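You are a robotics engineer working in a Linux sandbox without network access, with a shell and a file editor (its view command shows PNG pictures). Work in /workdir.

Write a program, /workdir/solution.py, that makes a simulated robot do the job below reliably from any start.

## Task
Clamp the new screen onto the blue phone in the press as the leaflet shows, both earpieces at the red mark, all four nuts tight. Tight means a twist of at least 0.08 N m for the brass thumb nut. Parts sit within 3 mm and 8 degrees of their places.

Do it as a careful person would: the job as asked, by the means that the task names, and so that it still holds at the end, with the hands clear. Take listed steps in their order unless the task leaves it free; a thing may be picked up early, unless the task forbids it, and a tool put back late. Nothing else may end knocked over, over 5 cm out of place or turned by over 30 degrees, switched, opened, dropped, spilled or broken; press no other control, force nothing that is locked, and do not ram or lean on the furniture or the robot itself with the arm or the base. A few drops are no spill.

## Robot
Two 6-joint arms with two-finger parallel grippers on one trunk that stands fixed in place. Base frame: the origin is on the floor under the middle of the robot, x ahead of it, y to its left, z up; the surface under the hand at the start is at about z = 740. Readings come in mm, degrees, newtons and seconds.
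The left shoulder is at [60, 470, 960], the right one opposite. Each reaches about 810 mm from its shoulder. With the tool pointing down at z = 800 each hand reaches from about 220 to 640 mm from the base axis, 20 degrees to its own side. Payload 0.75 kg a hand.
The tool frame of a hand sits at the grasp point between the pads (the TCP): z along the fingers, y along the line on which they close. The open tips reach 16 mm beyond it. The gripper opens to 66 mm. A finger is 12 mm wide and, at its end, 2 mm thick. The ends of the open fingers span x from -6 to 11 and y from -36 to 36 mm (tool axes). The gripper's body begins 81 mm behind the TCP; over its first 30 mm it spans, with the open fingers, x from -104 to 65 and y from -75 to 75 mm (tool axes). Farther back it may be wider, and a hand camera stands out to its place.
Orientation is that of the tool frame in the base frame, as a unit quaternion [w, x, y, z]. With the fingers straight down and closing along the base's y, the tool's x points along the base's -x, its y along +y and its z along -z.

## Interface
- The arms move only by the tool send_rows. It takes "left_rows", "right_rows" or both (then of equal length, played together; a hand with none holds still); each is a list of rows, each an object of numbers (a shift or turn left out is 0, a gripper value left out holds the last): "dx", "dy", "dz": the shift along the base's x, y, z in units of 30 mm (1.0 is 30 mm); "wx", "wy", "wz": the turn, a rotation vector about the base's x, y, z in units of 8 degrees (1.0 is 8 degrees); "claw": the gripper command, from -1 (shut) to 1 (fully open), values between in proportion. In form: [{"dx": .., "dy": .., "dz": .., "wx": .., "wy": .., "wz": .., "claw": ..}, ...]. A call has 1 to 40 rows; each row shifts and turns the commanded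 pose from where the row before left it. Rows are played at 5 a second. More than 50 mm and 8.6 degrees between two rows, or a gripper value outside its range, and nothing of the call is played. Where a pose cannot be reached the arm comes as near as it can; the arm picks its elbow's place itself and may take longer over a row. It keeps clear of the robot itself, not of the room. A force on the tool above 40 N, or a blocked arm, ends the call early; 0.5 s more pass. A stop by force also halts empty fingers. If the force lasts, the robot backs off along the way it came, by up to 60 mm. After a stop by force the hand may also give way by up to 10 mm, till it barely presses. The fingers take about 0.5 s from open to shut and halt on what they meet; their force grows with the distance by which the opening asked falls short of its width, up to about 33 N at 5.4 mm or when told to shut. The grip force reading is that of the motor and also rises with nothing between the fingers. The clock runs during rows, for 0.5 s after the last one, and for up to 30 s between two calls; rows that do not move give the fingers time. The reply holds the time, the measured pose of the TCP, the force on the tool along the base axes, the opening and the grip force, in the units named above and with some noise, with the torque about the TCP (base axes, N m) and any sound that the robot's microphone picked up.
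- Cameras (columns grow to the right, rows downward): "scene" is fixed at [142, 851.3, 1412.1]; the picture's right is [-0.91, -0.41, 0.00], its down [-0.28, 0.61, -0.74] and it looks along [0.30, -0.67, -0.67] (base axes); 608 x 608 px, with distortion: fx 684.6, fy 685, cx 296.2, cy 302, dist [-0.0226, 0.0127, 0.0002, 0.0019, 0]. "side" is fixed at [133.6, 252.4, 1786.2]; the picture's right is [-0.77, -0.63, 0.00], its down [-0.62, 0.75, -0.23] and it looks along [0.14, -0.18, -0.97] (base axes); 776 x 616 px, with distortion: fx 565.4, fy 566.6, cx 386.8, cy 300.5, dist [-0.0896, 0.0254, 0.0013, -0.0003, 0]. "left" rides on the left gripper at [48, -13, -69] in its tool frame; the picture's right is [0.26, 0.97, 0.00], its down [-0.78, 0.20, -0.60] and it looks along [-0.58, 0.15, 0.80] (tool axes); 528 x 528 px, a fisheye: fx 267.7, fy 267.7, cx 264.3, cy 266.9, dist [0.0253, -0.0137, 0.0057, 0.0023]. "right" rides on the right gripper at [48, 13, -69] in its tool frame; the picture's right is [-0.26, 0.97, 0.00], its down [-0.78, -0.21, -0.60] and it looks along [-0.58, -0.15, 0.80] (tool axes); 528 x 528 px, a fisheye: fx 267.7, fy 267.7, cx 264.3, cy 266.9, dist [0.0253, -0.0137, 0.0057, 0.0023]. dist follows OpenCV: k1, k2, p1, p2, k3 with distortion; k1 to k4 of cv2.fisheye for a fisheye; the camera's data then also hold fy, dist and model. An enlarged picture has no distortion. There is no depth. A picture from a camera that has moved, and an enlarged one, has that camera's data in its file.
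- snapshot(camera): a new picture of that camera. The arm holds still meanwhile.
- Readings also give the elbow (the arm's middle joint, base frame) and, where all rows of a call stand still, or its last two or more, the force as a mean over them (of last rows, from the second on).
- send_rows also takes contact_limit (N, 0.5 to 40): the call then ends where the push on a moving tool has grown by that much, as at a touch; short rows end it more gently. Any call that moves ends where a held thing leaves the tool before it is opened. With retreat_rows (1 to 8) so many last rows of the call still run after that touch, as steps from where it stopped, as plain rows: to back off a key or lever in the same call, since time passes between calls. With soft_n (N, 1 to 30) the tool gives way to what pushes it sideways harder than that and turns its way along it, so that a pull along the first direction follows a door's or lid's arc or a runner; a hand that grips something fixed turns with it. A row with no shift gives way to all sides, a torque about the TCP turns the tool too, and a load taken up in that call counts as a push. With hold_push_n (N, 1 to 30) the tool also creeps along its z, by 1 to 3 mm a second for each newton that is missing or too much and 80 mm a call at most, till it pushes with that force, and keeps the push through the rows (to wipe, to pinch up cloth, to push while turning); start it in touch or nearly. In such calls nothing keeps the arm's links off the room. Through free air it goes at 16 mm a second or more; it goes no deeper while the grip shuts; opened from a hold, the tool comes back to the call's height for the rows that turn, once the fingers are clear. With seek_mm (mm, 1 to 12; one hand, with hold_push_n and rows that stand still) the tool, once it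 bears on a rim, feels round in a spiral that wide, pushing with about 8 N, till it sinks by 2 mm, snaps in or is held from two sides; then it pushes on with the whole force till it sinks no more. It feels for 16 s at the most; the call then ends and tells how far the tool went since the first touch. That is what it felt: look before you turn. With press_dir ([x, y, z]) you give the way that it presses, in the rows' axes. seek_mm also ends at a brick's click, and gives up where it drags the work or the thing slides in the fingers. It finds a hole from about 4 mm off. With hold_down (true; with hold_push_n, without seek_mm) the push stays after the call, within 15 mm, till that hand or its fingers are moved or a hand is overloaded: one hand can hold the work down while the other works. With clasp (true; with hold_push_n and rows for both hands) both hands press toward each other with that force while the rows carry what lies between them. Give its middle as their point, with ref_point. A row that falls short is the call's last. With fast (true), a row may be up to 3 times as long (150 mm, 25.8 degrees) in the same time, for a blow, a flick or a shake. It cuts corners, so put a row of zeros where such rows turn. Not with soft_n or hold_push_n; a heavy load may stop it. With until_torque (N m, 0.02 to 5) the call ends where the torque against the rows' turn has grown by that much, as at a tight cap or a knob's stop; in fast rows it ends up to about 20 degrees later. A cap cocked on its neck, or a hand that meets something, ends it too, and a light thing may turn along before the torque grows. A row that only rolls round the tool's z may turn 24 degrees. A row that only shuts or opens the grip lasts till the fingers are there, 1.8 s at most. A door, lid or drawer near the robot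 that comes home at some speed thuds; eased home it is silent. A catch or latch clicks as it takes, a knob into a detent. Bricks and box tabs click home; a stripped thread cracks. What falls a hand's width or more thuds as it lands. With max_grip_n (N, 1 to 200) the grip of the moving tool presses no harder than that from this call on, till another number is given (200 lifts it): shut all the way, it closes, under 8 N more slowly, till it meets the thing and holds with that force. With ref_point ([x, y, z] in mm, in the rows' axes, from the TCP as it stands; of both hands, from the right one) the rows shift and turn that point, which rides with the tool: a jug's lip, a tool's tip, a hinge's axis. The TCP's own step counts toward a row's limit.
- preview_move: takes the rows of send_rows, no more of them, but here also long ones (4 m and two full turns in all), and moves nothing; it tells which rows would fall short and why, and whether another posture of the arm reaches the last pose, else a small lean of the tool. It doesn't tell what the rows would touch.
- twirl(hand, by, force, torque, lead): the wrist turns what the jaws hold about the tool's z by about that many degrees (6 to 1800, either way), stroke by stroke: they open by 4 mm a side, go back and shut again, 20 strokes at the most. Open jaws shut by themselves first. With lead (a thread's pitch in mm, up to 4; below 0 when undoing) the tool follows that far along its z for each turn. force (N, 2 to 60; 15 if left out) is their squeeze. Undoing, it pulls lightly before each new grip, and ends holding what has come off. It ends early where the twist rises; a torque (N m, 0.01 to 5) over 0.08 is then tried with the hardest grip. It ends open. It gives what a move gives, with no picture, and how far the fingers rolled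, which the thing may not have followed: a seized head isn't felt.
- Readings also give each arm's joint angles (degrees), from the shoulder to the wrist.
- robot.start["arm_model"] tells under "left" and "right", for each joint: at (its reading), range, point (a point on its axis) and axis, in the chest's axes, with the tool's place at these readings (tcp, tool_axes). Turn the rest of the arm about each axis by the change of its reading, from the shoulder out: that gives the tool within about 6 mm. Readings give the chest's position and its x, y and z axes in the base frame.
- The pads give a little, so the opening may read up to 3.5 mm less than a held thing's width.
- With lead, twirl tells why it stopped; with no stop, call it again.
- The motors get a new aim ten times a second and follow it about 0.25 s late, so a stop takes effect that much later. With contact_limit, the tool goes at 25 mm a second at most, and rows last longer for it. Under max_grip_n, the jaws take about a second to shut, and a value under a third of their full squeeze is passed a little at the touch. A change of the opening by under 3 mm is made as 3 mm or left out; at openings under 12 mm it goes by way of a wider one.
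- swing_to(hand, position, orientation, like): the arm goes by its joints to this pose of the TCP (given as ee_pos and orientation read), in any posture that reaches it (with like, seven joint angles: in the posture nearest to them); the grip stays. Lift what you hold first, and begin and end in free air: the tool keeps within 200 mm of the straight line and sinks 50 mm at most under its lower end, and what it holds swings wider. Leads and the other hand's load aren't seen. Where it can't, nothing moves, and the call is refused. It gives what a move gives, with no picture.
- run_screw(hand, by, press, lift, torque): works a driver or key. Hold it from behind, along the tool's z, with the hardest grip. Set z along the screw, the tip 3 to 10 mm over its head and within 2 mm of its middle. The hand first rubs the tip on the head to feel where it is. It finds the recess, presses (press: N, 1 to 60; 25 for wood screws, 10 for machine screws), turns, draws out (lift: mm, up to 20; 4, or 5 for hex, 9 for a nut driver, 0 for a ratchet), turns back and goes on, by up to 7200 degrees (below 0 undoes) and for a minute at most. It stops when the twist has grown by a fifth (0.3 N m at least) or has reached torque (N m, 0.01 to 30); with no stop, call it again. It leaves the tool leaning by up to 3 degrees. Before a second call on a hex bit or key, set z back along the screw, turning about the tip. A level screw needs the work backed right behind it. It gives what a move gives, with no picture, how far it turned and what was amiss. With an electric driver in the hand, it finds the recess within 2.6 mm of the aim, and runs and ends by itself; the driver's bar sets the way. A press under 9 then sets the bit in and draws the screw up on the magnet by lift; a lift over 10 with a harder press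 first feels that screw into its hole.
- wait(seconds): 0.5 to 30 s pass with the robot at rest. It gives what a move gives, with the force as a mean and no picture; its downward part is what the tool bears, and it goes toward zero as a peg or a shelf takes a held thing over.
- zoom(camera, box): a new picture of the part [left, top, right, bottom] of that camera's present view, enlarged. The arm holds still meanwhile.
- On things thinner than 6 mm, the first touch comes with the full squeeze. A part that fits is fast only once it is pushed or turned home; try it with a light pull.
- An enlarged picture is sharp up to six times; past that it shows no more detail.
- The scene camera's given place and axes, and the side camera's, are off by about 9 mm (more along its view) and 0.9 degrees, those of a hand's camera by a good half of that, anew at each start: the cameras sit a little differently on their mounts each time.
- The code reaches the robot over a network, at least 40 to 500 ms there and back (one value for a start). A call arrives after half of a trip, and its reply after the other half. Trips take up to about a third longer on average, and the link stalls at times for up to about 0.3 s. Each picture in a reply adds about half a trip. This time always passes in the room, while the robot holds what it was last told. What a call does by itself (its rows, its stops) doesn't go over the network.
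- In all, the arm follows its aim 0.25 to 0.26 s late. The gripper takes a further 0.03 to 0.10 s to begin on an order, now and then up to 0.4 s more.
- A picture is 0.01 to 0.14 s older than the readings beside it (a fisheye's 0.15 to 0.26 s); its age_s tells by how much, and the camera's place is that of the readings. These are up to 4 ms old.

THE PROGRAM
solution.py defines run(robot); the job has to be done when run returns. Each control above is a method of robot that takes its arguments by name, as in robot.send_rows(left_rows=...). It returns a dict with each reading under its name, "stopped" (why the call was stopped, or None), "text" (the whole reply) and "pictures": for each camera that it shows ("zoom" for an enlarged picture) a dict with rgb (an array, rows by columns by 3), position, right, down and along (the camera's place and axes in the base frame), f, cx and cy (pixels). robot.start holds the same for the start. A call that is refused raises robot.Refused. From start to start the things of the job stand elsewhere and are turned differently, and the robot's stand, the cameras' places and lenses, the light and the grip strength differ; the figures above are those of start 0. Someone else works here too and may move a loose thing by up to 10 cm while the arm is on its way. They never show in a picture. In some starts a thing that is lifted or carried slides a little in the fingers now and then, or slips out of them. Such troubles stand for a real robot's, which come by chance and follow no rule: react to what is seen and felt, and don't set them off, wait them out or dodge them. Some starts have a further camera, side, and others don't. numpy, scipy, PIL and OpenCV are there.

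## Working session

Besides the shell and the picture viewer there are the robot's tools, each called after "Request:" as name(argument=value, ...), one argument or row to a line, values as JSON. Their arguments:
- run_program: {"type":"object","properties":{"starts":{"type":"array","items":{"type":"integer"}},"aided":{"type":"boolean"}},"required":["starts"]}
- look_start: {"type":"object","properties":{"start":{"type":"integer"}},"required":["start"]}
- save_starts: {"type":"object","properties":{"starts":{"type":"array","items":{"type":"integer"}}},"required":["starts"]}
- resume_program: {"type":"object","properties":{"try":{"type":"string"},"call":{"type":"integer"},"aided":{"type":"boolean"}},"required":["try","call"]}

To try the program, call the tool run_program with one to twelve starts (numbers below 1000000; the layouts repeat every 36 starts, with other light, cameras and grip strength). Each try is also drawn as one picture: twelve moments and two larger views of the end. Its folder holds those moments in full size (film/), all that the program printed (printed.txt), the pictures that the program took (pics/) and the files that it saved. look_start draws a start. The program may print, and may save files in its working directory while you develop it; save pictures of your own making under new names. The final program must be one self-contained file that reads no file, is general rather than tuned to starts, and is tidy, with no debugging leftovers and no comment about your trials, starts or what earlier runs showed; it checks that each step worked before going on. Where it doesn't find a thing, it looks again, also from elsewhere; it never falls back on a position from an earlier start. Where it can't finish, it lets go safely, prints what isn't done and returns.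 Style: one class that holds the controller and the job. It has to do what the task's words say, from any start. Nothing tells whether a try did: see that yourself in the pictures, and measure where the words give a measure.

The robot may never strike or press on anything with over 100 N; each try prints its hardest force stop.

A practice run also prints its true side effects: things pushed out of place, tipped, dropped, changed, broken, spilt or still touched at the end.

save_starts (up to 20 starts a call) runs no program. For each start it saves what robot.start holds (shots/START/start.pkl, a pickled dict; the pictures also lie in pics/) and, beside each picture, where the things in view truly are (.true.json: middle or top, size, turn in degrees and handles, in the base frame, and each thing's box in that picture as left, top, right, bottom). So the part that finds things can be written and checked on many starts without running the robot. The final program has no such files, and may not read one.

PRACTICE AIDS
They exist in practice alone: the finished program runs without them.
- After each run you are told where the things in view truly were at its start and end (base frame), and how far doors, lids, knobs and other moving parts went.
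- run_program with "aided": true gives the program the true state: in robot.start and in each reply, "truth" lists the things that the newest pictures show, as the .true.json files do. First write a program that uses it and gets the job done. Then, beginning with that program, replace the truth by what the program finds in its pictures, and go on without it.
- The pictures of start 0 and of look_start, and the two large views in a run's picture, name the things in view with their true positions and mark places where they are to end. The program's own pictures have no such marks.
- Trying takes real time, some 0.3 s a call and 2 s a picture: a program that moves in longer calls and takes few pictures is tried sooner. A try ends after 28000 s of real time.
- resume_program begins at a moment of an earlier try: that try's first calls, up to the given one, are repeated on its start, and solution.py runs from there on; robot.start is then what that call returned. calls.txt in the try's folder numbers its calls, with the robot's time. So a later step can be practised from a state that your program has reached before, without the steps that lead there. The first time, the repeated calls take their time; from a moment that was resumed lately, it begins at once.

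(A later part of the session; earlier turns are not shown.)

```bash
cd /workdir && cat src/b_control.py src/c_look.py
```

```text
class ScreenJob:
    """Controls the two arms and does the job."""

    def __init__(self, robot):
        self.robot = robot
        self.now = robot.start
        self.hands = [Record(side=side, aim=None, slack=np.zeros(6), friction=FRICTION.copy(), offsets=np.zeros(6),
                             mount=MOUNT[side], lens=None, cast=None, held=None, hold=None, origin=None)
                      for side in SIDE]
        self.things = []
        self.trays = []
        self.bare = np.zeros(GRID.shape[:2], bool)
        self.press = Record(kind=PRESS, pose=level(0, 0, PRESS_TOP))
        self.stands = []
        self.sightings = []

    # ------------------------------------------------------------------ moving

    def joints(self, hand):
        """The true joint angles, from the readings of the joints and of the tool."""
        coarse = np.array(self.now[hand.side + '_joint angles'])[[0, 1, 3, 4, 5, 6]]
        read = shift(*self.now[hand.side + '_ee_pos'])
        read[:3, :3] = Rotation.from_quat(np.roll(self.now[hand.side + '_orientation'], -1)).as_matrix()
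        pose, rates = chain(hand.side, coarse)
        finer = np.linalg.lstsq(np.vstack([rates, 1.2 * np.eye(6)]), np.r_[gap(pose, read), np.zeros(6)], rcond=None)
        return coarse + finer[0] + hand.offsets

    def tool(self, hand):
        return chain(hand.side, self.joints(hand))[0]

    def opening(self, hand):
        return self.now[hand.side + '_width']

    def reaches(self, hand, pose, spare=0.0):
        joints = joints_for(hand.side, pose) - hand.offsets
        return bool((joints > LOWEST + spare).all() and (joints < HIGHEST - spare / 4).all())

    @staticmethod
    def aim_for(hand, joints, ways=0.0, urge=0.0):
        """The aim that carries the arm at these joint angles, and moves each joint its way against friction."""
        upper, fore = np.sin(np.radians([joints[1] + 11, joints[1] + joints[2]]))
        sag = np.array([0, -0.62 * (upper + fore), -0.55 * fore, 0, 0, 0])
        return joints - hand.offsets + sag + hand.slack + (hand.friction + 0.55 * np.abs(sag) + urge) * ways

    def sync(self, hand):
        """Tell the arm its aim outright, in free air: rows only shift it, and it drifts under load."""
        aim = self.aim_for(hand, self.joints(hand)) if hand.aim is None else hand.aim
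        pose = chain(hand.side, aim)[0]
        try:
            self.now = self.robot.swing_to(
                hand=hand.side, position=pose[:3, 3].tolist(), like=np.insert(aim, 2, 0).tolist(),
                orientation=np.roll(Rotation.from_matrix(pose[:3, :3]).as_quat(), 1).tolist())
        except self.robot.Refused:
            pass
        hand.aim = aim

    def play(self, hand, rows, **options):
        for first in range(0, len(rows), 40):
            self.now = self.robot.send_rows(**{hand.side + '_rows': rows[first:first + 40]}, **options)
            if self.now['stopped']:
                hand.aim = self.joints(hand) - hand.offsets
                raise Trouble(f"the {hand.side} arm was stopped: {self.now['stopped']}")

    def rows_to(self, hand, aim, speed):
        """Rows that take the wrist straight to a new aim."""
        start, end = chain(hand.side, hand.aim)[0], chain(hand.side, aim)[0]
        swing = np.degrees(np.arccos(min(1, start[:3, 2] @ end[:3, 2])))
        count = 1 + int(max(np.linalg.norm(end[:3, 3] - start[:3, 3]) / speed, swing / 8))
        while True:
            poses = [start]
            for share in np.arange(1, count) / count:
                axis = unit(start[:3, 2] + share * (end[:3, 2] - start[:3, 2]))
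                wrist = (1 - share) * carry(start, [0, 0, -HAND]) + share * carry(end, [0, 0, -HAND])
                joints = joints_for(hand.side, shift(*wrist + HAND * axis) @ pointing(axis))
                joints[5] = hand.aim[5] + share * (aim[5] - hand.aim[5])
                poses.append(chain(hand.side, joints)[0])
            steps = np.array([gap(a, b) for a, b in zip(poses, poses[1:] + [end])])
            excess = max(np.linalg.norm(steps[:, :3], axis=1).max() / 48, np.linalg.norm(steps[:, 3:], axis=1).max() / 8.4)
            if excess <= 1:
                break
            count = max(count + 1, int(count * excess))
            if count > 200:
                raise Trouble(f'the {hand.side} arm finds no smooth way')
        hand.aim = aim
        return [dict(zip(('dx', 'dy', 'dz', 'wx', 'wy', 'wz'), (step / [30, 30, 30, 8, 8, 8]).tolist()))
                for step in steps]

    def drive(self, hand, waypoints, speed, free=True, still=0, urge=0.0):
        """Move through joint angles. A joint that is not free keeps its aim, so that friction holds it."""
        rows, last = [], self.joints(hand)
        for joints in waypoints:
            for stage in (joints,) if rows else (last, joints):
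                aim = self.aim_for(hand, stage, np.clip((joints - last) / 0.03, -1, 1), urge)
                rows += self.rows_to(hand, np.where(free, aim, hand.aim), speed)
            last = joints
        self.play(hand, rows + [{}] * still)

    def go(self, hand, *poses, speed=25, still=0, touching=False):
        """Move through poses; from a move in free air, learn how far each joint falls short."""
        if not all(self.reaches(hand, pose, -4) for pose in poses):
            raise Trouble(f'the {hand.side} arm does not reach')
        waypoints = [self.joints(hand)] + [joints_for(hand.side, pose) for pose in poses]
        self.drive(hand, waypoints[1:], speed, still=still)
        if not touching:
            step = waypoints[-1] - waypoints[-2]
            short = (np.abs(step) > 0.8) * np.clip(waypoints[-1] - self.joints(hand), -0.7, 0.7)
            hand.slack += 0.2 * short
            hand.friction += 0.1 * short * np.sign(step)

    def rates(self, hand, point):
        """How fast each joint shifts and turns the frame point on the tool."""
        pose, rates = chain(hand.side, self.joints(hand))
        rates[:3] += np.radians(np.cross(rates[3:].T, pose[:3, :3] @ point[:3, 3])).T
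        return rates

    def settle(self, hand, goal, point, across=1.0, up=1.5, yaw=0.8, lean=1.2, tries=12):
        """Bring the frame point on the tool within these limits of goal, by as few joints as will do."""
        limits, urge = np.array([across, across, up, lean, lean, yaw]), np.zeros(6)
        for _ in range(tries):
            joints, rates = self.joints(hand), self.rates(hand, point) / limits[:, None]
            miss = gap(self.tool(hand) @ point, goal) / limits
            if np.abs(miss).max() < 1:
                return
            for free in JOINT_SETS:
                step = np.zeros(6)
                step[free] = np.linalg.lstsq(rates[:, free], miss, rcond=None)[0]
                if np.abs(miss - rates @ step).max() < 0.7:
                    break
            self.drive(hand, [joints + step], 10, free, urge=urge)
            stuck = (self.joints(hand) - joints) * np.sign(step) < 0.4 * np.abs(step)
            urge = np.where(free, (urge + 0.1) * stuck, urge)

    def ease(self, hand, point, *steps, speed=3):
        """Shift the aim of the frame point on the tool step by step, with shoulder and wrist alone.

        The arm is soft, so that what a step cannot go becomes a light push.
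        """
        rates, rows = self.rates(hand, point), []
        for step in steps:
            change = np.zeros(6)
            change[[1, 3, 4, 5]] = np.linalg.solve(rates[np.ix_([0, 1, 2, 5], [1, 3, 4, 5])], np.r_[step, 0])
            rows += self.rows_to(hand, hand.aim + change, speed)
        self.play(hand, rows)

    def lower(self, hand, point, depth):
        """Go straight down from rest, with shoulder and wrist alone."""
        step = np.zeros(6)
        step[[1, 3, 4]] = np.linalg.solve(self.rates(hand, point)[:3, [1, 3, 4]], [0, 0, -depth])
        self.drive(hand, [self.joints(hand) + step], 3, np.abs(step) > 0.15)

    def roll(self, hand, angle, rate=23.0, **options):
        """Turn the tool about its own axis, clockwise as seen from above."""
        count = int(abs(angle) / rate) + 1
        step = chain(hand.side, hand.aim)[0][:3, 2] * angle / count / 8
        hand.aim = hand.aim + [0, 0, 0, 0, 0, SIDE[hand.side] * angle]
        self.play(hand, [dict(zip(('wx', 'wy', 'wz'), step.tolist()))] * count, **options)

    def relax(self, hand):
        """Stop pushing."""
        self.drive(hand, [self.joints(hand)], 25)

    def travel(self, hand, pose, still=0):
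        """Go up, across above everything on the table, and down to a pose."""
        def raised(low):
            return shift(z=max(0, height - low[2, 3])) @ low

        self.sync(hand)
        here = self.tool(hand)
        height = PRESS_TOP + POST_TOP + TIP + 22
        if hand.held:
            height += 15 + 60 * np.sin(np.radians(max(tilt(here @ DOWN), tilt(pose @ DOWN))))
        route = [self.within_reach(hand, raised(here)), self.within_reach(hand, raised(pose)), pose]
        self.go(hand, *route, speed=25 if hand.held else 40, still=still)

    def within_reach(self, hand, pose):
        """The pose, leaned away from the shoulder about the TCP as far as the arm needs."""
        out = unit((pose[:3, 3] - SHOULDER[hand.side]) * [1, 1, 0])
        for lean in range(0, 61, 2):
            leaned = pose.copy()
            leaned[:3, :3] = turn(*lean * np.cross(out, [0, 0, 1]))[:3, :3] @ pose[:3, :3]
            if self.reaches(hand, leaned):
                return leaned
        return pose

    def park(self, hand):
        home = shift(280, -400 * SIDE[hand.side], 960) @ DOWN
        if apart(self.tool(hand), home) > 30:
            self.travel(hand, home)

    def call_on(self, hand):
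        """Get the other hand out of the way."""
        self.park(self.hands[hand is self.hands[0]])

    def set_jaws(self, hand, opening):
        self.play(hand, [{'claw': min(1.0, 2 * opening / WIDEST - 1)}] * 2)

    def shut_jaws(self, hand, force):
        self.play(hand, [{'claw': -1.0}] * 3, max_grip_n=force)

    # ------------------------------------------------------------------ looking

    def camera(self, hand):
        return self.tool(hand) @ hand.mount

    def look(self, hand):
        pic = self.robot.snapshot(camera=hand.side)['pictures'][hand.side]
        if hand.cast is None:
            hand.lens, hand.cast = pic, colour_cast(pic)
        return balance(pic, hand.cast)

    def close_up(self, hand, points, margin=10):
        """An enlarged picture of the region round these points."""
        pixels = project(hand.lens, carry(inv(self.camera(hand)), points))
        size = hand.lens['rgb'].shape[0]
        low, high = np.clip(pixels.min(0), 0, size), np.clip(pixels.max(0), 0, size)
        half = np.clip((high - low).max() / 2 + margin, 45, 190)
        middle = np.clip((low + high) / 2, half, size - half)
        frame = [int(v) for v in (*(middle - half), *(middle + half))]
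        return balance(self.robot.zoom(camera=hand.side, box=frame)['pictures']['zoom'], hand.cast)

    def measure(self, hand, pics, shape, guess, spread, others=(), **options):
        """Fit a shape near a pose in the base frame; place is where it is found."""
        camera = self.camera(hand)
        others = [([solid(layers(*finger(self.opening(hand), sign))) for sign in (-1, 1)], inv(hand.mount)),
                  *((other.kind.shape, inv(camera) @ other.pose) for other in others)]
        seen = fit(pics, shape, inv(camera) @ guess, spread, others, **options)
        seen.place = camera @ seen.pose
        return seen

    def viewpoints(self, hand, point, distances, leans):
        """Poses of the tool, clear of all on the table, from which its camera has a free sight of a point."""
        for distance, lean, yaw in product(distances, leans, range(-180, 180, 30)):
            for toward in np.radians(np.arange(0, 360, 45) if lean else [0]):
                direction = np.cos(toward), np.sin(toward), -1 / np.tan(np.radians(max(lean, 1e-6)))
                pose = shift(*point) @ pointing(np.array(direction), yaw) @ shift(*-MOUNT[hand.side][:3, 3] - distance * SIGHT)
                if pose[2, 3] > PRESS_TOP + 90 and 200 < pose[0, 3] < point[0] + 30 and self.reaches(hand, pose, 8):
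                    yield pose

    def view(self, hand, spot, distance=270, yaw=0):
        """Point the hand's camera at a spot on the table, as steeply as the arm can; tell whether it can."""
        for lean in (0, 14, 28, 40):
            views = list(self.viewpoints(hand, (*spot, TABLE), [distance], [lean]))
            if views:
                self.travel(hand, min(views, key=lambda pose: np.linalg.norm(gap(pose, turn(z=yaw) @ DOWN)[3:])), still=2)
                return True
        return False

    # ------------------------------------------------------------------ calibrating

    def sight_press(self, hand, error=3.0):
        """Measure the press, which may be off by error, and keep the sighting for the calibration."""
        pic = self.look(hand)
        if error > 3:
            guesses = [guess for _, guess in search(pic, self.camera(hand), PRESS, PRESS_TOP, 3.5)]
        else:
            guesses = [self.press.pose]
        spans = [span for span in SPANS if span <= error]
        fits = [self.measure(hand, [pic], PRESS.shape, guess, np.array([3, 3, 3, 1, 1, 1]) * error / 3,
                             self.neighbours(self.press, guess), spans=spans) for guess in guesses]
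        best = max(fits, key=lambda seen: seen.hits, default=None)
        if best is None or best.share < 0.55 or best.hits < 60:
            return False
        if not self.stands or self.things:
            self.note_press(best.place)
        blur = np.linalg.inv(best.info) + np.diag(np.square([0.2, 0.2, 0.25, 0.15, 0.15, 0.08]))
        self.sightings.append(Record(hand=hand, joints=self.joints(hand) - hand.offsets, pose=best.pose,
                                     weight=np.linalg.cholesky(np.linalg.inv(blur)).T, stand=len(self.stands) - 1))
        self.calibrate()
        return True

    def note_press(self, place):
        """Give the press a new stand if it is seen well away from its last one."""
        place = level(*place[:2, 3], PRESS_TOP, heading(place))
        if not self.stands or np.abs(gap(place, self.stands[-1]) / [4, 4, 1, 1, 1, 2.5]).max() > 1:
            self.stands.append(place)
            self.calibrate()

    def calibrate(self):
        """Fit the joints' offsets, the cameras' mounts and each stand of the press to all sightings."""
        def misses(values):
            arms, stands = values[:24].reshape(2, 12), values[24:].reshape(-1, 3)
            rows = [(arms / [1.5, 1, 1, 3, 3, 3, 4, 4, 10, 0.5, 0.5, 0.5]).ravel() / 1.5, (values[24:] - start[24:]) / 50]
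            for seen in self.sightings:
                side, arm, (x, y, yaw) = seen.hand.side, arms[self.hands.index(seen.hand)], stands[seen.stand]
                camera = chain(side, seen.joints + arm[:6])[0] @ MOUNT[side] @ untwist(arm[6:])
                rows.append(seen.weight @ twist(inv(camera @ seen.pose) @ level(x, y, PRESS_TOP, yaw)))
            return np.concatenate(rows)

        start = np.concatenate([np.r_[hand.offsets, twist(inv(MOUNT[hand.side]) @ hand.mount)] for hand in self.hands]
                               + [(*stand[:2, 3], heading(stand)) for stand in self.stands])
        values = least_squares(misses, start, loss='soft_l1', f_scale=2, max_nfev=12, ftol=1e-4).x
        for hand, arm in zip(self.hands, values[:24].reshape(2, 12)):
            hand.offsets, hand.mount = arm[:6], MOUNT[hand.side] @ untwist(arm[6:])
        self.stands = [level(x, y, PRESS_TOP, yaw) for x, y, yaw in values[24:].reshape(-1, 3)]
        self.press.pose = self.stands[-1]
        for thing in self.things:
            if thing.slot is not None:
                thing.pose = self.press.pose @ thing.slot

    def find_press(self, hand):
        spots = [stand[:2, 3] for stand in self.stands[-1:]] + [(460, 60), (460, -60), (380, 160), (380, -160), (560, 0)]
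        if not any(self.view(hand, spot) and self.sight_press(hand, 15) for spot in spots):
            raise Trouble(f'the {hand.side} camera does not find the press')

    def study_press(self, hand, count):
        """Find the press, and sight it from postures that are as unlike each other as can be."""
        self.find_press(hand)
        views = list(self.viewpoints(hand, self.press.pose[:3, 3], (200, 260), (0, 14, 28)))
        postures = np.array([joints_for(hand.side, pose) for pose in views]) * POSTURE
        tried = [self.joints(hand) * POSTURE]
        for _ in range(3 * count):
            k = np.linalg.norm(postures[:, None] - tried, axis=2).min(1).argmax()
            tried.append(postures[k])
            if self.reaches(hand, views[k]):
                self.travel(hand, views[k], still=2)
                count -= self.sight_press(hand, 12 if len(tried) < 5 else 6)
            if not count:
                return
        raise Trouble(f'the {hand.side} camera does not see the press well enough')
```

```bash
cd /workdir && cat src/d_find.py src/e_plan.py
```

```text
    # ------------------------------------------------------------------ finding

    def missing(self):
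        return [kind for kind in PARTS if sum(thing.kind is kind for thing in self.things) < kind.count]

    def scan(self, spot, yaw):
        """Look at a spot; note where the table is bare, and return what may be the missing parts."""
        hand = self.hands[int(spot[1] < 0)]
        self.call_on(hand)
        if not self.view(hand, spot, yaw=yaw):
            return []
        pic, camera, found = self.look(hand), self.camera(hand), []
        near = np.linalg.norm(GRID - camera[:3, 3], axis=2) < 400
        self.bare |= near & coloured(top_view(pic, camera, GRID), BARE)
        for kind in self.missing():
            for rest in (TABLE, RAIL_TOP, RAIL_TOP + 25) if self.trays else (kind.rest,):
                for score, guess in search(pic, camera, kind, rest, 2 if kind in FLATS else 1.5):
                    piled = bool(self.trays) and (footprint(kind, guess) & covered([self.press, *self.trays])).any()
                    if piled or rest == (TABLE if self.trays else kind.rest):
                        spread = [3, 3, 10, 8, 8, 4] if piled else [3, 3, 1.5, 0.5, 0.5, 4]
                        seen = self.measure(hand, [pic], kind.shape, guess, spread, spans=SPANS[3 - 2 * piled:])
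                        pose = seen.place if piled else level(*seen.place[:2, 3], rest, heading(seen.place))
                        found.append(Record(kind=kind, pose=pose, merit=score * seen.share, slot=None, eye=camera[:3, 3]))
        return found

    def is_new(self, thing):
        """Whether a find is none of the known things; only a part that has fallen lies on others."""
        if not self.trays:
            return (footprint(thing.kind, thing.pose) & covered([self.press, *self.things])).sum() <= 5
        sight = unit(thing.pose[:3, 3] - thing.eye)
        return thing.pose[2, 3] > TABLE - 4 and all(
            np.linalg.norm(np.cross(other.pose[:3, 3] - thing.eye, sight)) > 14
            for other in self.things if other.slot is None or other.kind not in FLATS)

    def find_parts(self, last_seen=None):
        """Look for the missing parts, first where one was last seen, then all round the press."""
        x, y, _ = self.stands[0][:3, 3]
        around = [(max(270, x + dx), y + dy) for dx, dy in
                  ((-150, 110), (-150, 310), (50, 310), (50, 110), (50, -110), (50, -310), (-150, -310), (-150, -110))]
        rounds = [] if last_seen is None else [([last_seen[:2, 3]], yaw) for yaw in (0, 80, -80)]
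        found = []
        for spots, yaw in rounds + [(sorted(around, key=lambda spot: spot[1] < 0), yaw) for yaw in (0, 60, -60)]:
            found += [thing for spot in spots for thing in self.scan(spot, yaw)]
            for thing in sorted(found, key=lambda thing: (PARTS.index(thing.kind), -thing.merit)):
                if thing.merit > 0.55 and thing.kind in self.missing()[:1] and self.is_new(thing):
                    self.things.append(thing)
            if not self.missing():
                self.trays = self.trays or [Record(kind=TRAY, pose=thing.pose) for thing in self.things
                                            if thing.kind in FLATS]
                return
        raise Trouble(f'a {self.missing()[0].name} is not to be found')

    # ------------------------------------------------------------------ planning

    def table(self):
        """The cells of the grid that are known to be table."""
        known = np.uint8(self.bare | covered([self.press, *self.trays, *self.things], 15))
        known = cv2.morphologyEx(known, cv2.MORPH_CLOSE, np.ones((3, 3)))
        return cv2.morphologyEx(known, cv2.MORPH_OPEN, np.ones((7, 7))) > 0

    def clearance(self, thing, pose, grip):
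        """How far the hand, open for a thing at this pose, stays from all that stands round it."""
        points, room = carry(pose @ grip, hand_points(min(WIDEST, thing.kind.width + 14))), 9.0
        points[:, 2] = np.maximum(points[:, 2], pose[2, 3] + 6)
        for other in [self.press, *self.trays, *self.things]:
            if other is not thing and apart(other.pose, pose) < 220:
                local = carry(inv(other.pose), points)
                for body in other.kind.shape:
                    near = local[((local > body.points.min(0) - 9) & (local < body.points.max(0) + 9)).all(1)]
                    if body.opaque and len(near):
                        room = min(room, (near @ body.planes[:, :3].T + body.planes[:, 3]).max(1).min())
        return room

    def holds(self, thing, pose, ways=None, lifting=False):
        """The cost of each way, a hand and a grip, in which a thing can be lifted from a pose or laid there."""
        costs = {}
        for n, k in product((0, 1), range(len(thing.kind.grips))) if ways is None else ways:
            hand, grip = self.hands[n], thing.kind.grips[k]
            held = pose if lifting else shift(z=max(0, -grip.tips)) @ pose
            if held[2, 3] + grip.tips > TABLE - 2 and all(self.reaches(hand, shift(z=z) @ held @ grip.pose, 5) for z in (0, 50)):
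                room, joints = self.clearance(thing, held, grip.pose), joints_for(hand.side, held @ grip.pose)
                strain = max(0, 45 - joints[2]) + max(0, 35 - joints[4]) + max(0, abs(joints[5]) - 140) / 3
                if room > 1:
                    costs[n, k] = grip.cost + 5 * max(0, 6 - room) + strain
        return costs

    def stopovers(self, thing, onward, keep_off=np.False_):
        """Moves that lay a thing on the table, where it can be taken up again in one of the onward ways."""
        def varied(costs):
            best = {(n, thing.kind.grips[k].style): (n, k) for n, k in sorted(costs, key=costs.get, reverse=True)}
            return {way: costs[way] for way in best.values()}

        first, onward = varied(self.holds(thing, thing.pose, lifting=True)), varied(onward)
        one_arm = {n for n, _ in first} & {n for n, _ in onward}
        free = self.table() & ~covered([self.press, *self.trays, *(t for t in self.things if t is not thing)]) & ~keep_off
        spots = GRID[::3, ::3][(free & (GRID[..., 0] < self.stands[0][0, 3]))[::3, ::3]]
        distances = np.linalg.norm(spots[:, :2] - (thing.pose[:2, 3] if one_arm else (150, 0)), axis=1)
        moves = []
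        for k, yaw in product(np.argsort(distances), range(0, 360, 30 if thing.kind.symmetry else 360)):
            pose = level(*spots[k], yaw)
            if free[footprint(thing.kind, pose, 12)].all():
                later = [cost + onward[way] for way, cost in self.holds(thing, pose, onward, lifting=True).items()]
                moves += [Record(thing=thing, way=way, goal=pose, slot=None,
                                 cost=40 + cost + first[way] + min(later) + (distances[k] - distances.min()) / 20)
                          for way, cost in (self.holds(thing, pose, first) if later else {}).items()]
            if len(moves) > 300:
                break
        return moves

    def in_the_way(self, area):
        return [thing for thing in self.things if thing.slot is None and (footprint(thing.kind, thing.pose) & area).any()]

    def moves_out_of(self, area):
        """Moves that take a loose thing out of an area of the table."""
        for thing in self.in_the_way(area):
            moves = self.stopovers(thing, upright(thing.kind), cv2.dilate(np.uint8(area), np.ones((9, 9))) > 0)
            if moves:
                return moves
        return []

    def make_room(self, thing, onward):
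        """Moves that clear a place for a thing's stopover."""
        everything = self.things
        self.things = [other for other in everything if other is thing or other.slot is not None or other.kind in FLATS]
        areas = [footprint(thing.kind, move.goal, 35) for move in self.stopovers(thing, onward)]
        self.things = everything
        return self.moves_out_of(min(areas, key=lambda area: len(self.in_the_way(area)))) if areas else []

    def free_slots(self, kind):
        taken = [thing.slot for thing in self.things if thing.kind is kind and thing.slot is not None]
        return [slot for place in places(kind) for slot in place if all(apart(slot, other) > 20 for other in taken)]

    def plan(self, kind):
        """The best next move for getting one more thing of a kind into the press."""
        slots = self.free_slots(kind)
        loose = [thing for thing in self.things if thing.kind is kind and thing.slot is None]
        ends = [self.holds(loose[0], self.press.pose @ slot, upright(kind) if kind is NUT else None) for slot in slots]
        onward = {way: min(end.get(way, 999) for end in ends) for way in set().union(*ends)}
        moves = []
        for thing in loose:
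            starts = self.holds(thing, thing.pose, onward, lifting=True)
            choice = len({n for n, _ in starts})
            moves += [Record(thing=thing, way=way, slot=slot, cost=starts[way] + end[way] + 10 * choice)
                      for slot, end in zip(slots, ends) for way in starts.keys() & end]
        for search_for in (self.stopovers, self.make_room):
            for thing in loose:
                if onward and min((move.cost for move in moves), default=999) > (85 if search_for == self.stopovers else 900):
                    moves += search_for(thing, onward)
        if not moves:
            raise Trouble(f'there is no way to get the {kind.name} into the press')
        return min(moves, key=lambda move: move.cost)

    def awkwardness(self, pose):
        """How badly the arms would have to stretch, for the nuts and the flat parts, with the press at a pose."""
        def stretch(point, shoulder):
            return np.hypot(*(point - shoulder)[:2]) - 570

        cost = 0.0
        for post in carry(pose, layers((POST * CORNERS, 0))):
            beyond = min(stretch(post, shoulder) for shoulder in SHOULDER.values())
            cost += 0.5 * max(0, beyond) + 3 * max(0, beyond - 12)
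        for thing in self.things:
            if thing.kind in (PHONE, SCREEN) and thing.slot is None:
                wrist = carry(pose, [(36 if thing.kind is PHONE else 64) * -np.sign(pose[0, 0]), 0, 0])
                cost += np.interp(stretch(wrist, SHOULDER['left' if thing.pose[1, 3] > pose[1, 3] else 'right']),
                                  [0, 12, 28, 200], [0, 5, 40, 70])
        return cost

    def displacement(self, pose):
        """How badly the press at a pose is out of its own place."""
        return 3 * max(0, apart(pose, self.stands[0]) - 30) + 3 * max(0, abs(wrap(heading(pose) - heading(self.stands[0]))) - 18)

    def plan_pulls(self, handles, badness):
        """The series of pulls at these things that lessens the badness of the press's pose at the least cost."""
        room = CELL * cv2.distanceTransform(np.uint8(self.table() & ~covered(self.trays)), cv2.DIST_L2, 3)
        rim, hitches = layers((np.vstack([rect(88, 68), rect(88, 23), rect(30, 68)]), 0)), {}
        for thing in handles:
            for grip in thing.kind.grips:
                local = inv(self.press.pose) @ thing.pose
                if abs(grip.lean) < 25 and self.clearance(thing, thing.pose, grip.pose) > 2:
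                    hitches.setdefault(tuple(carry(local, grip.point) * [1, 1, 0]), []).append((thing, grip, local @ grip.pose))

        def crowding(pose):
            cells = np.clip(np.rint((carry(pose, rim) - GRID[0, 0])[:, :2] / CELL).astype(int), 0, np.array(room.shape) - 1)
            return 2 * np.maximum(0, 12 - room[tuple(cells.T)]).sum() + max(0, abs(wrap(heading(pose) - heading(self.stands[0]))) - 15)

        def manned(option):
            ways = sorted(product(self.hands, hitches[option.hitch]), 
                          key=lambda way: way[1][1].cost + 40 * abs((option.path[0] @ way[1][2])[:2, 0] @ option.way))
            for hand, (thing, grip, tool) in ways:
                if all(self.reaches(hand, shift(z=z) @ pose @ tool, 15) for pose in option.path[::len(option.path) - 1] for z in (0, 50)):
                    option.pulls = option.pulls + [Record(hand=hand, thing=thing, grip=grip, path=option.path)]
                    return True
            return False

        best = Record(pulls=[], path=[self.press.pose], spent=0.0, cost=badness(self.press.pose))
        beam = [best]
        for _ in range(4):
            options = []
            for before, hitch, way, length in product(beam, hitches, disc(1, count=16), (20, 40, 65)):
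                path = tow(before.path[-1], np.array(hitch), length * way)
                spent = before.spent + 8 + length / 30 + max(0, max(map(crowding, path[1::2] + path[-1:])) - crowding(path[0]))
                options.append(Record(pulls=before.pulls, hitch=hitch, way=way, path=path, spent=spent, cost=spent + badness(path[-1])))
            beam = list(islice(filter(manned, sorted(options, key=lambda option: option.cost)), 10))
            best = min([best, *beam], key=lambda option: option.cost)
        return best.pulls
```

```bash
cd /workdir && cat src/f_handle.py src/g_job.py
```

```text
    # ------------------------------------------------------------------ handling

    def neighbours(self, thing, pose):
        """The things that may hide a part of one at this pose."""
        return [other for other in [self.press, *self.things] if other is not thing
                and apart(other.pose, pose) < (45 if {other.kind.name, thing.kind.name} <= {STOP.name, NUT.name} else 110)]

    def picture_of(self, hand, kind, pose, margin):
        if kind is STOP or kind is NUT:
            return self.close_up(hand, carry(pose, np.vstack([body.points for body in kind.shape])), margin)
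        return self.look(hand)

    def locate(self, hand, thing, error=5.0):
        """Look for a thing near where it is believed to lie; tell whether it is there."""
        pic, askew = self.picture_of(hand, thing.kind, thing.pose, 10 + 2 * error), tilt(thing.pose) > 0.01
        seen = self.measure(hand, [pic], thing.kind.shape, thing.pose, [error, error, *([6, 6, 6] if askew else [1, 0.4, 0.4]), error],
                            self.neighbours(thing, thing.pose), spans=[span for span in SPANS if span <= error])
        if seen.share > 0.5:
            thing.pose = seen.place if tilt(seen.place) > 3 else level(*seen.place[:3, 3], heading(seen.place))
        return seen.share > 0.5

    def held_at(self, hand):
        return self.tool(hand) @ hand.hold

    def check_hold(self, hand, error=2.0):
        """Measure how the held thing sits in the fingers."""
        kind, guess = hand.held.kind, self.held_at(hand)
        pic, fits = self.picture_of(hand, kind, guess, 30), []
        for doubt in error, 9:
            lean = 0.7 if kind is NUT and not fits else 1.5 * doubt
            spread = [doubt, 1.5, doubt, 1, lean, 1] if kind in FLATS else [doubt, doubt, doubt, lean, lean, doubt]
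            fits.append(self.measure(hand, [pic], kind.shape, guess, spread, spans=[s for s in SPANS if s <= 1.5 * doubt]))
            if fits[0].share > 0.75:
                break
        seen = fits[-1] if fits[-1].share > fits[0].share + 0.15 else fits[0]
        if seen.share < (0.25 if kind is PLATE else 0.5) or self.opening(hand) < kind.width - 4:
            raise Trouble(f'the {kind.name} has slipped')
        hand.hold = hand.mount @ seen.pose
        hand.held.pose = self.held_at(hand)

    def straddle(self, hand, thing, grip):
        """Find a thing from close above, and bring the open fingers down round it."""
        kind = thing.kind
        self.call_on(hand)
        self.set_jaws(hand, WIDEST)
        self.travel(hand, shift(z=40) @ thing.pose @ grip.pose, still=2)
        if not self.locate(hand, thing):
            raise Trouble(f'the {kind.name} is not where it was')
        if kind.width + 14 < WIDEST:
            self.set_jaws(hand, kind.width + 14)
        goal = thing.pose @ grip.pose
        above = shift(z=kind.height + 4 - grip.tips) @ goal
        self.go(hand, above)
        self.settle(hand, above @ TIPS, TIPS, across=1.5, up=3, yaw=1.5, lean=1.5, tries=5)
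        self.go(hand, goal, speed=10)
        self.settle(hand, goal @ TIPS, TIPS, across=1.0, up=1.2, yaw=0.8, tries=6)
        if kind.height - grip.tips < 4:
            self.lower(hand, TIPS, 2.5)

    def grasp(self, hand, kind):
        self.shut_jaws(hand, 14 if kind in (GREEN_PAD, BEZEL, SCREEN, YELLOW_PAD) else 200)
        if abs(self.opening(hand) - kind.width + 1) > 3:
            raise Trouble(f'the fingers have missed the {kind.name}')

    def pick(self, hand, thing, grip):
        self.straddle(hand, thing, grip)
        self.grasp(hand, thing.kind)
        hand.held, hand.hold, hand.origin = thing, inv(self.tool(hand)) @ thing.pose, self.tool(hand)
        self.go(hand, shift(z=35) @ hand.origin, speed=10, still=2)
        self.check_hold(hand, 3)

    def steer(self, hand, *poses, speed=4):
        """Move the held thing through these poses, also where it touches."""
        self.go(hand, *(pose @ inv(hand.hold) for pose in poses), speed=speed, touching=True)

    def let_go(self, hand):
        """Open the fingers a little, and rise straight up."""
        self.set_jaws(hand, self.opening(hand) + 10)
        hand.held = None
        self.go(hand, self.within_reach(hand, shift(z=50) @ self.tool(hand)), speed=15, still=2)

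    def set_down(self, hand, tool):
        """Leave the held thing where the tool is at this pose."""
        self.travel(hand, shift(z=20) @ tool)
        self.go(hand, tool, speed=5, touching=True)
        thing, pose = hand.held, self.held_at(hand)
        self.let_go(hand)
        return thing, pose

    def overhang(self, hand):
        """How far the fingertips reach below the held thing."""
        return max(0.0, -(inv(hand.hold) @ TIPS)[2, 3])

    def height(self, hand, slot):
        return self.held_at(hand)[2, 3] - slot[2, 3]

    def wiggle(self, hand, radius, sink=0.0):
        """Let the aim of the held thing circle and sink."""
        arc = np.linspace(0, 4 * np.pi, 13)
        path = np.c_[radius * np.sin(arc / 4) * np.cos(arc), radius * np.sin(arc / 4) * np.sin(arc), -sink * arc / arc[-1]]
        self.ease(hand, hand.hold, *np.diff(path, axis=0), speed=5)

    def slip_on(self, hand, slot, entry):
        """Lower the held thing over the pegs or posts whose tips stand entry above its slot."""
        sunk, loose = max(entry - 4, 1.4), 1 if hand.held.kind is NUT else 2
        for attempt in range(8):
            above = shift(*0.2 * attempt * np.array([np.cos(2.4 * attempt), np.sin(2.4 * attempt)]), entry + 3.5) @ slot
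            self.go(hand, shift(z=8) @ above @ inv(hand.hold), above @ inv(hand.hold), speed=6)
            self.settle(hand, above, hand.hold, 0.6, 1.5, 0.5 if hand.held.kind.symmetry else 9)
            self.lower(hand, hand.hold, self.height(hand, slot) - entry + min(8, entry + 1))
            if self.height(hand, slot) > sunk:
                self.ease(hand, hand.hold, (*gap(self.held_at(hand), slot)[:2], 0))
                self.wiggle(hand, 2 + loose / 2, 2)
            if self.height(hand, slot) < sunk:
                self.wiggle(hand, 1, self.height(hand, slot) + loose)
            self.check_hold(hand)
            held = self.held_at(hand)
            if self.height(hand, slot) < sunk and apart(held, slot) < 1.7 * loose and tilt(held) < 4.5 * loose:
                return
        raise Trouble(f'the {hand.held.kind.name} does not go on')

    def lay_in(self, hand, slot):
        """Dip one long edge of the held part between the stops, slide it to them, lower it and level it."""
        inward, side = np.sign(carry(inv(slot), SHOULDER[hand.side])[:2])
        rim, edge = self.press.pose[2, 3] + STOP.height - slot[2, 3], shift(y=29 * side)
        dip, bottom = min(4, rim), rim - self.overhang(hand)

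        def dipped(y, depth, roll):
            return slot @ shift(0.3 * inward, side * y, rim - depth) @ turn(x=-side * roll) @ inv(edge)

        self.go(hand, *(dipped(19, depth, 12) @ inv(hand.hold) for depth in (-20, -6)), speed=8)
        self.settle(hand, dipped(19, -6, 12) @ edge, hand.hold @ edge, 0.8, 2, 0.5)
        self.steer(hand, dipped(19, dip, 12), *(dipped(30.5, dip, roll) for roll in (12, 8, 5)))
        self.settle(hand, dipped(30, dip, 5) @ edge, hand.hold @ edge, 0.5, 1.5, 0.5, tries=8)
        depth = np.clip(bottom, dip, 12)
        self.lower(hand, hand.hold, depth - dip)
        self.steer(hand, dipped(29.5, depth, 0), dipped(29, bottom + 0.5, 0), speed=3)
        for _ in range(5):
            self.check_hold(hand)
            corners = carry(inv(slot) @ self.held_at(hand), layers((rect(60, 27), 0)))
            if corners[:, 2].max() < max(1.2, min(rim - 2, self.overhang(hand) + 5)):
                return
            self.ease(hand, hand.hold, (*gap(self.held_at(hand), slot)[:2], 0))
            self.wiggle(hand, 2.5, 1)
        raise Trouble(f'the {hand.held.kind.name} does not go between the stops')

    def stroke(self, hand, way, **options):
        """Roll the wrist to one end of its range; return the twist against it there."""
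        self.roll(hand, way * STROKE - SIDE[hand.side] * hand.aim[5], **options)
        return way * self.now[hand.side + '_moment'][2]

    def wrench(self, hand):
        """Turn the gripped nut on by one stroke, or a little beyond where it resists; return the twist there."""
        try:
            self.stroke(hand, 1, until_torque=0.05)
            return 0.0
        except Trouble:
            twists = []
            while len(twists) < 4 and self.opening(hand) > NUT.width - 2:
                self.roll(hand, 2.5)
                twists.append(self.now[hand.side + '_moment'][2])
            return np.mean(twists[1:]) if len(twists) == 4 else 0.0

    def run_down(self, hand, nut):
        """Screw the straddled nut down till its twist lies well above the wrist's own friction."""
        friction, foot = [], shift(z=TIP + 3)
        for _ in range(14):
            friction.append(self.stroke(hand, -1))
            if not self.locate(hand, nut, 3):
                raise Trouble('the nut is not on its post')
            self.settle(hand, shift(*gap(self.tool(hand) @ foot, nut.pose)[:3]) @ self.tool(hand) @ foot, foot, 0.8, 1.5, 5, 2, 4)
            self.grasp(hand, NUT)
            twist_felt = self.wrench(hand)
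            self.relax(hand)
            if twist_felt > np.median(friction) + 0.11 and nut.pose[2, 3] < PRESS_TOP + THREAD_END + 3.5:
                return
            self.set_jaws(hand, NUT.width + 14)
        raise Trouble('the nut does not get tight')

    def pull(self, hand, path):
        """Drag the press, which the hand grips, along a path; the aims lead by what the load takes."""
        start, slack, done = self.tool(hand), hand.slack.copy(), 0
        tools = [shift(z=2.5) @ pose @ inv(path[0]) @ start for pose in path]
        step, last = (tools[-1] - tools[0])[:3, 3] / (len(path) - 1), len(path) - 1
        try:
            for ahead in range(1, 3 * last + 12):
                goal = tools[int(np.clip(min(done + 1.8, 1 + ahead / 2), 1, last))]
                hand.slack += [1.3, 0.6, 0.6, 0.6, 0.6, 0] * (joints_for(hand.side, goal) - self.joints(hand))
                self.go(hand, goal, speed=10, touching=True)
                done = (self.tool(hand) - start)[:3, 3] @ step / (step @ step)
                if done > last - 0.4:
                    break
        finally:
            hand.slack = slack
            self.relax(hand)
            self.stands.append(path[int(np.clip(done + 0.5, 0, last))])


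    # ------------------------------------------------------------------ the job

    def aim_at(self, hand, slot):
        """Where a slot is as seen from close by, so that the arm's errors cancel."""
        others, pic = [thing for thing in self.things if thing.slot is not None or thing is hand.held], self.look(hand)
        near, far = (self.measure(hand, [pic], PRESS.shape, self.press.pose, [error, error, 1.5, 0.5, 0.5, error / 3],
                                  others, spans=[span for span in SPANS if span <= error]) for error in (4, 9))
        seen = far if far.share > near.share + 0.15 else near
        if seen.share < 0.35:
            raise Trouble('the press is not where it was')
        self.note_press(seen.place)
        return level(*seen.place[:3, 3], heading(seen.place)) @ slot

    def insert(self, hand, slot):
        """Put the held thing into its slot in the press, and see that it stays there."""
        thing, kind = hand.held, hand.held.kind
        entry = (PEG_TOP if kind is STOP else STOP.height + 12 if kind in FLATS else POST_TOP) - slot[2, 3]
        self.travel(hand, self.press.pose @ shift(z=entry + 14) @ slot @ inv(hand.hold), still=2)
        self.check_hold(hand, 4)
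        goal = self.aim_at(hand, slot)
        if self.clearance(thing, self.press.pose @ shift(z=self.overhang(hand)) @ slot, inv(hand.hold)) < -1:
            raise Trouble(f'the {kind.name} sits askew in the fingers')
        if kind in FLATS:
            self.lay_in(hand, goal)
        else:
            self.slip_on(hand, goal, entry)
        self.let_go(hand)
        thing.pose = goal
        if not self.locate(hand, thing) or apart(thing.pose, goal) > 2.5 or thing.pose[2, 3] > goal[2, 3] + 3:
            raise Trouble(f'the {kind.name} is not in its place')
        thing.slot, thing.pose = slot, self.press.pose @ slot

    def carry_out(self, move):
        hand, thing = self.hands[move.way[0]], move.thing
        self.pick(hand, thing, thing.kind.grips[move.way[1]])
        if move.slot is None:
            self.set_down(hand, shift(z=self.overhang(hand)) @ move.goal @ inv(hand.hold))
            thing.pose = move.goal
        else:
            self.insert(hand, move.slot)

    def get_clear(self, hand):
        """Put back what the hand still holds, or else just let go."""
        self.relax(hand)
        if hand.held and self.opening(hand) > hand.held.kind.width - 4:
            self.set_down(hand, shift(z=2) @ hand.origin)
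        else:
            self.let_go(hand)

    def recover(self, hand, thing):
        """Get clear after trouble, and find the press and the thing again."""
        held = hand.held
        self.get_clear(hand)
        last_seen = self.tool(hand) if held else thing.pose
        self.set_jaws(hand, WIDEST)
        self.find_press(hand)
        if thing is not self.press and thing.slot is None:
            self.things.remove(thing)
            self.find_parts(last_seen)
            found = self.things[-1]
            for slot in self.free_slots(found.kind):
                miss = twist(inv(self.press.pose @ slot) @ found.pose) / [2.5, 2.5, 3, 3, 3, 4]
                if np.abs(miss[:2] if found.kind is NUT else miss).max() < 1:
                    found.slot, found.pose = slot, self.press.pose @ slot

    def attempt(self, hand, thing, step, *arguments):
        """Take a step in which a hand works on a thing; tell whether it has worked."""
        try:
            step(*arguments)
            return True
        except Trouble as trouble:
            print(f'{trouble}; looking again')
            self.recover(hand, thing)
            return False

    def make(self, move):
        self.attempt(self.hands[move.way[0]], move.thing, self.carry_out, move)

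    def all_of(self, kind):
        return [thing for thing in self.things if thing.kind is kind]

    def fit_all(self, kind):
        """Get all things of a kind into the press."""
        for _ in range(10 * kind.count):
            if all(thing.slot is not None for thing in self.all_of(kind)):
                return
            self.make(self.plan(kind))
        raise Trouble(f'the {kind.name} cannot be fitted')

    def tighten(self, hand, nut, grip):
        self.straddle(hand, nut, grip)
        self.run_down(hand, nut)
        self.let_go(hand)
        nut.slot = level(*nut.slot[:2, 3], THREAD_END)
        nut.pose = self.press.pose @ nut.slot

    def loose_nuts(self):
        return [nut for nut in self.all_of(NUT) if nut.slot is None or nut.slot[2, 3] > THREAD_END]

    def tighten_all(self):
        for attempt in range(10):
            if not self.loose_nuts():
                return
            nut = self.loose_nuts()[attempt % len(self.loose_nuts())]
            costs = self.holds(nut, nut.pose, upright(NUT))
            if costs:
                n, k = min(costs, key=costs.get)
                self.attempt(self.hands[n], nut, self.tighten, self.hands[n], nut, NUT.grips[k])
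        raise Trouble('not all nuts are tight')

    def tug(self, pull):
        self.straddle(pull.hand, pull.thing, pull.grip)
        self.grasp(pull.hand, pull.thing.kind)
        self.pull(pull.hand, pull.path)
        self.let_go(pull.hand)
        self.find_press(pull.hand)

    def shift_press(self, handles, badness):
        """Pull the press by these handles till its place is good enough, clearing its way first."""
        for _ in range(16):
            pulls = self.plan_pulls(handles, badness)
            if not pulls:
                return
            area = np.any([footprint(PRESS, pose, 15) for pull in pulls for pose in pull.path[1:]], axis=0)
            moves = self.moves_out_of(area)
            if moves:
                self.make(min(moves, key=lambda move: move.cost))
            else:
                self.attempt(pulls[0].hand, self.press, self.tug, pulls[0])

    def prepare(self):
        """Calibrate both arms on the press, find the parts, and bring the press within reach."""
        for hand in self.hands:
            self.sync(hand)
        for hand in reversed(self.hands):
            self.call_on(hand)
            self.study_press(hand, 6)
        self.find_parts()
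        self.shift_press([self.press], self.awkwardness)

    def steps(self):
        return [('finding the press and the parts', self.prepare),
                *((f'fitting the {kind.name}' + 's' * (kind.count > 1), partial(self.fit_all, kind))
                  for kind in (STOP, *FLATS, BAR, NUT)),
                ('tightening the nuts', self.tighten_all),
                ('putting the press back', lambda: self.shift_press(self.all_of(BAR), self.displacement))]

    def work(self):
        steps = self.steps()
        try:
            while steps:
                steps[0][1]()
                steps.pop(0)
            print('The screen is clamped onto the phone, and all four nuts are tight.')
        except (Trouble, self.robot.Refused) as trouble:
            print(f"Stopped because {trouble}. Not done: {', '.join(name for name, _ in steps)}.")
        for hand in self.hands:
            with suppress(Trouble, self.robot.Refused):
                if hand.held or self.tool(hand)[2, 3] < PRESS_TOP + POST_TOP + TIP + 10:
                    self.get_clear(hand)
                self.park(hand)


def run(robot):
    ScreenJob(robot).work()
```

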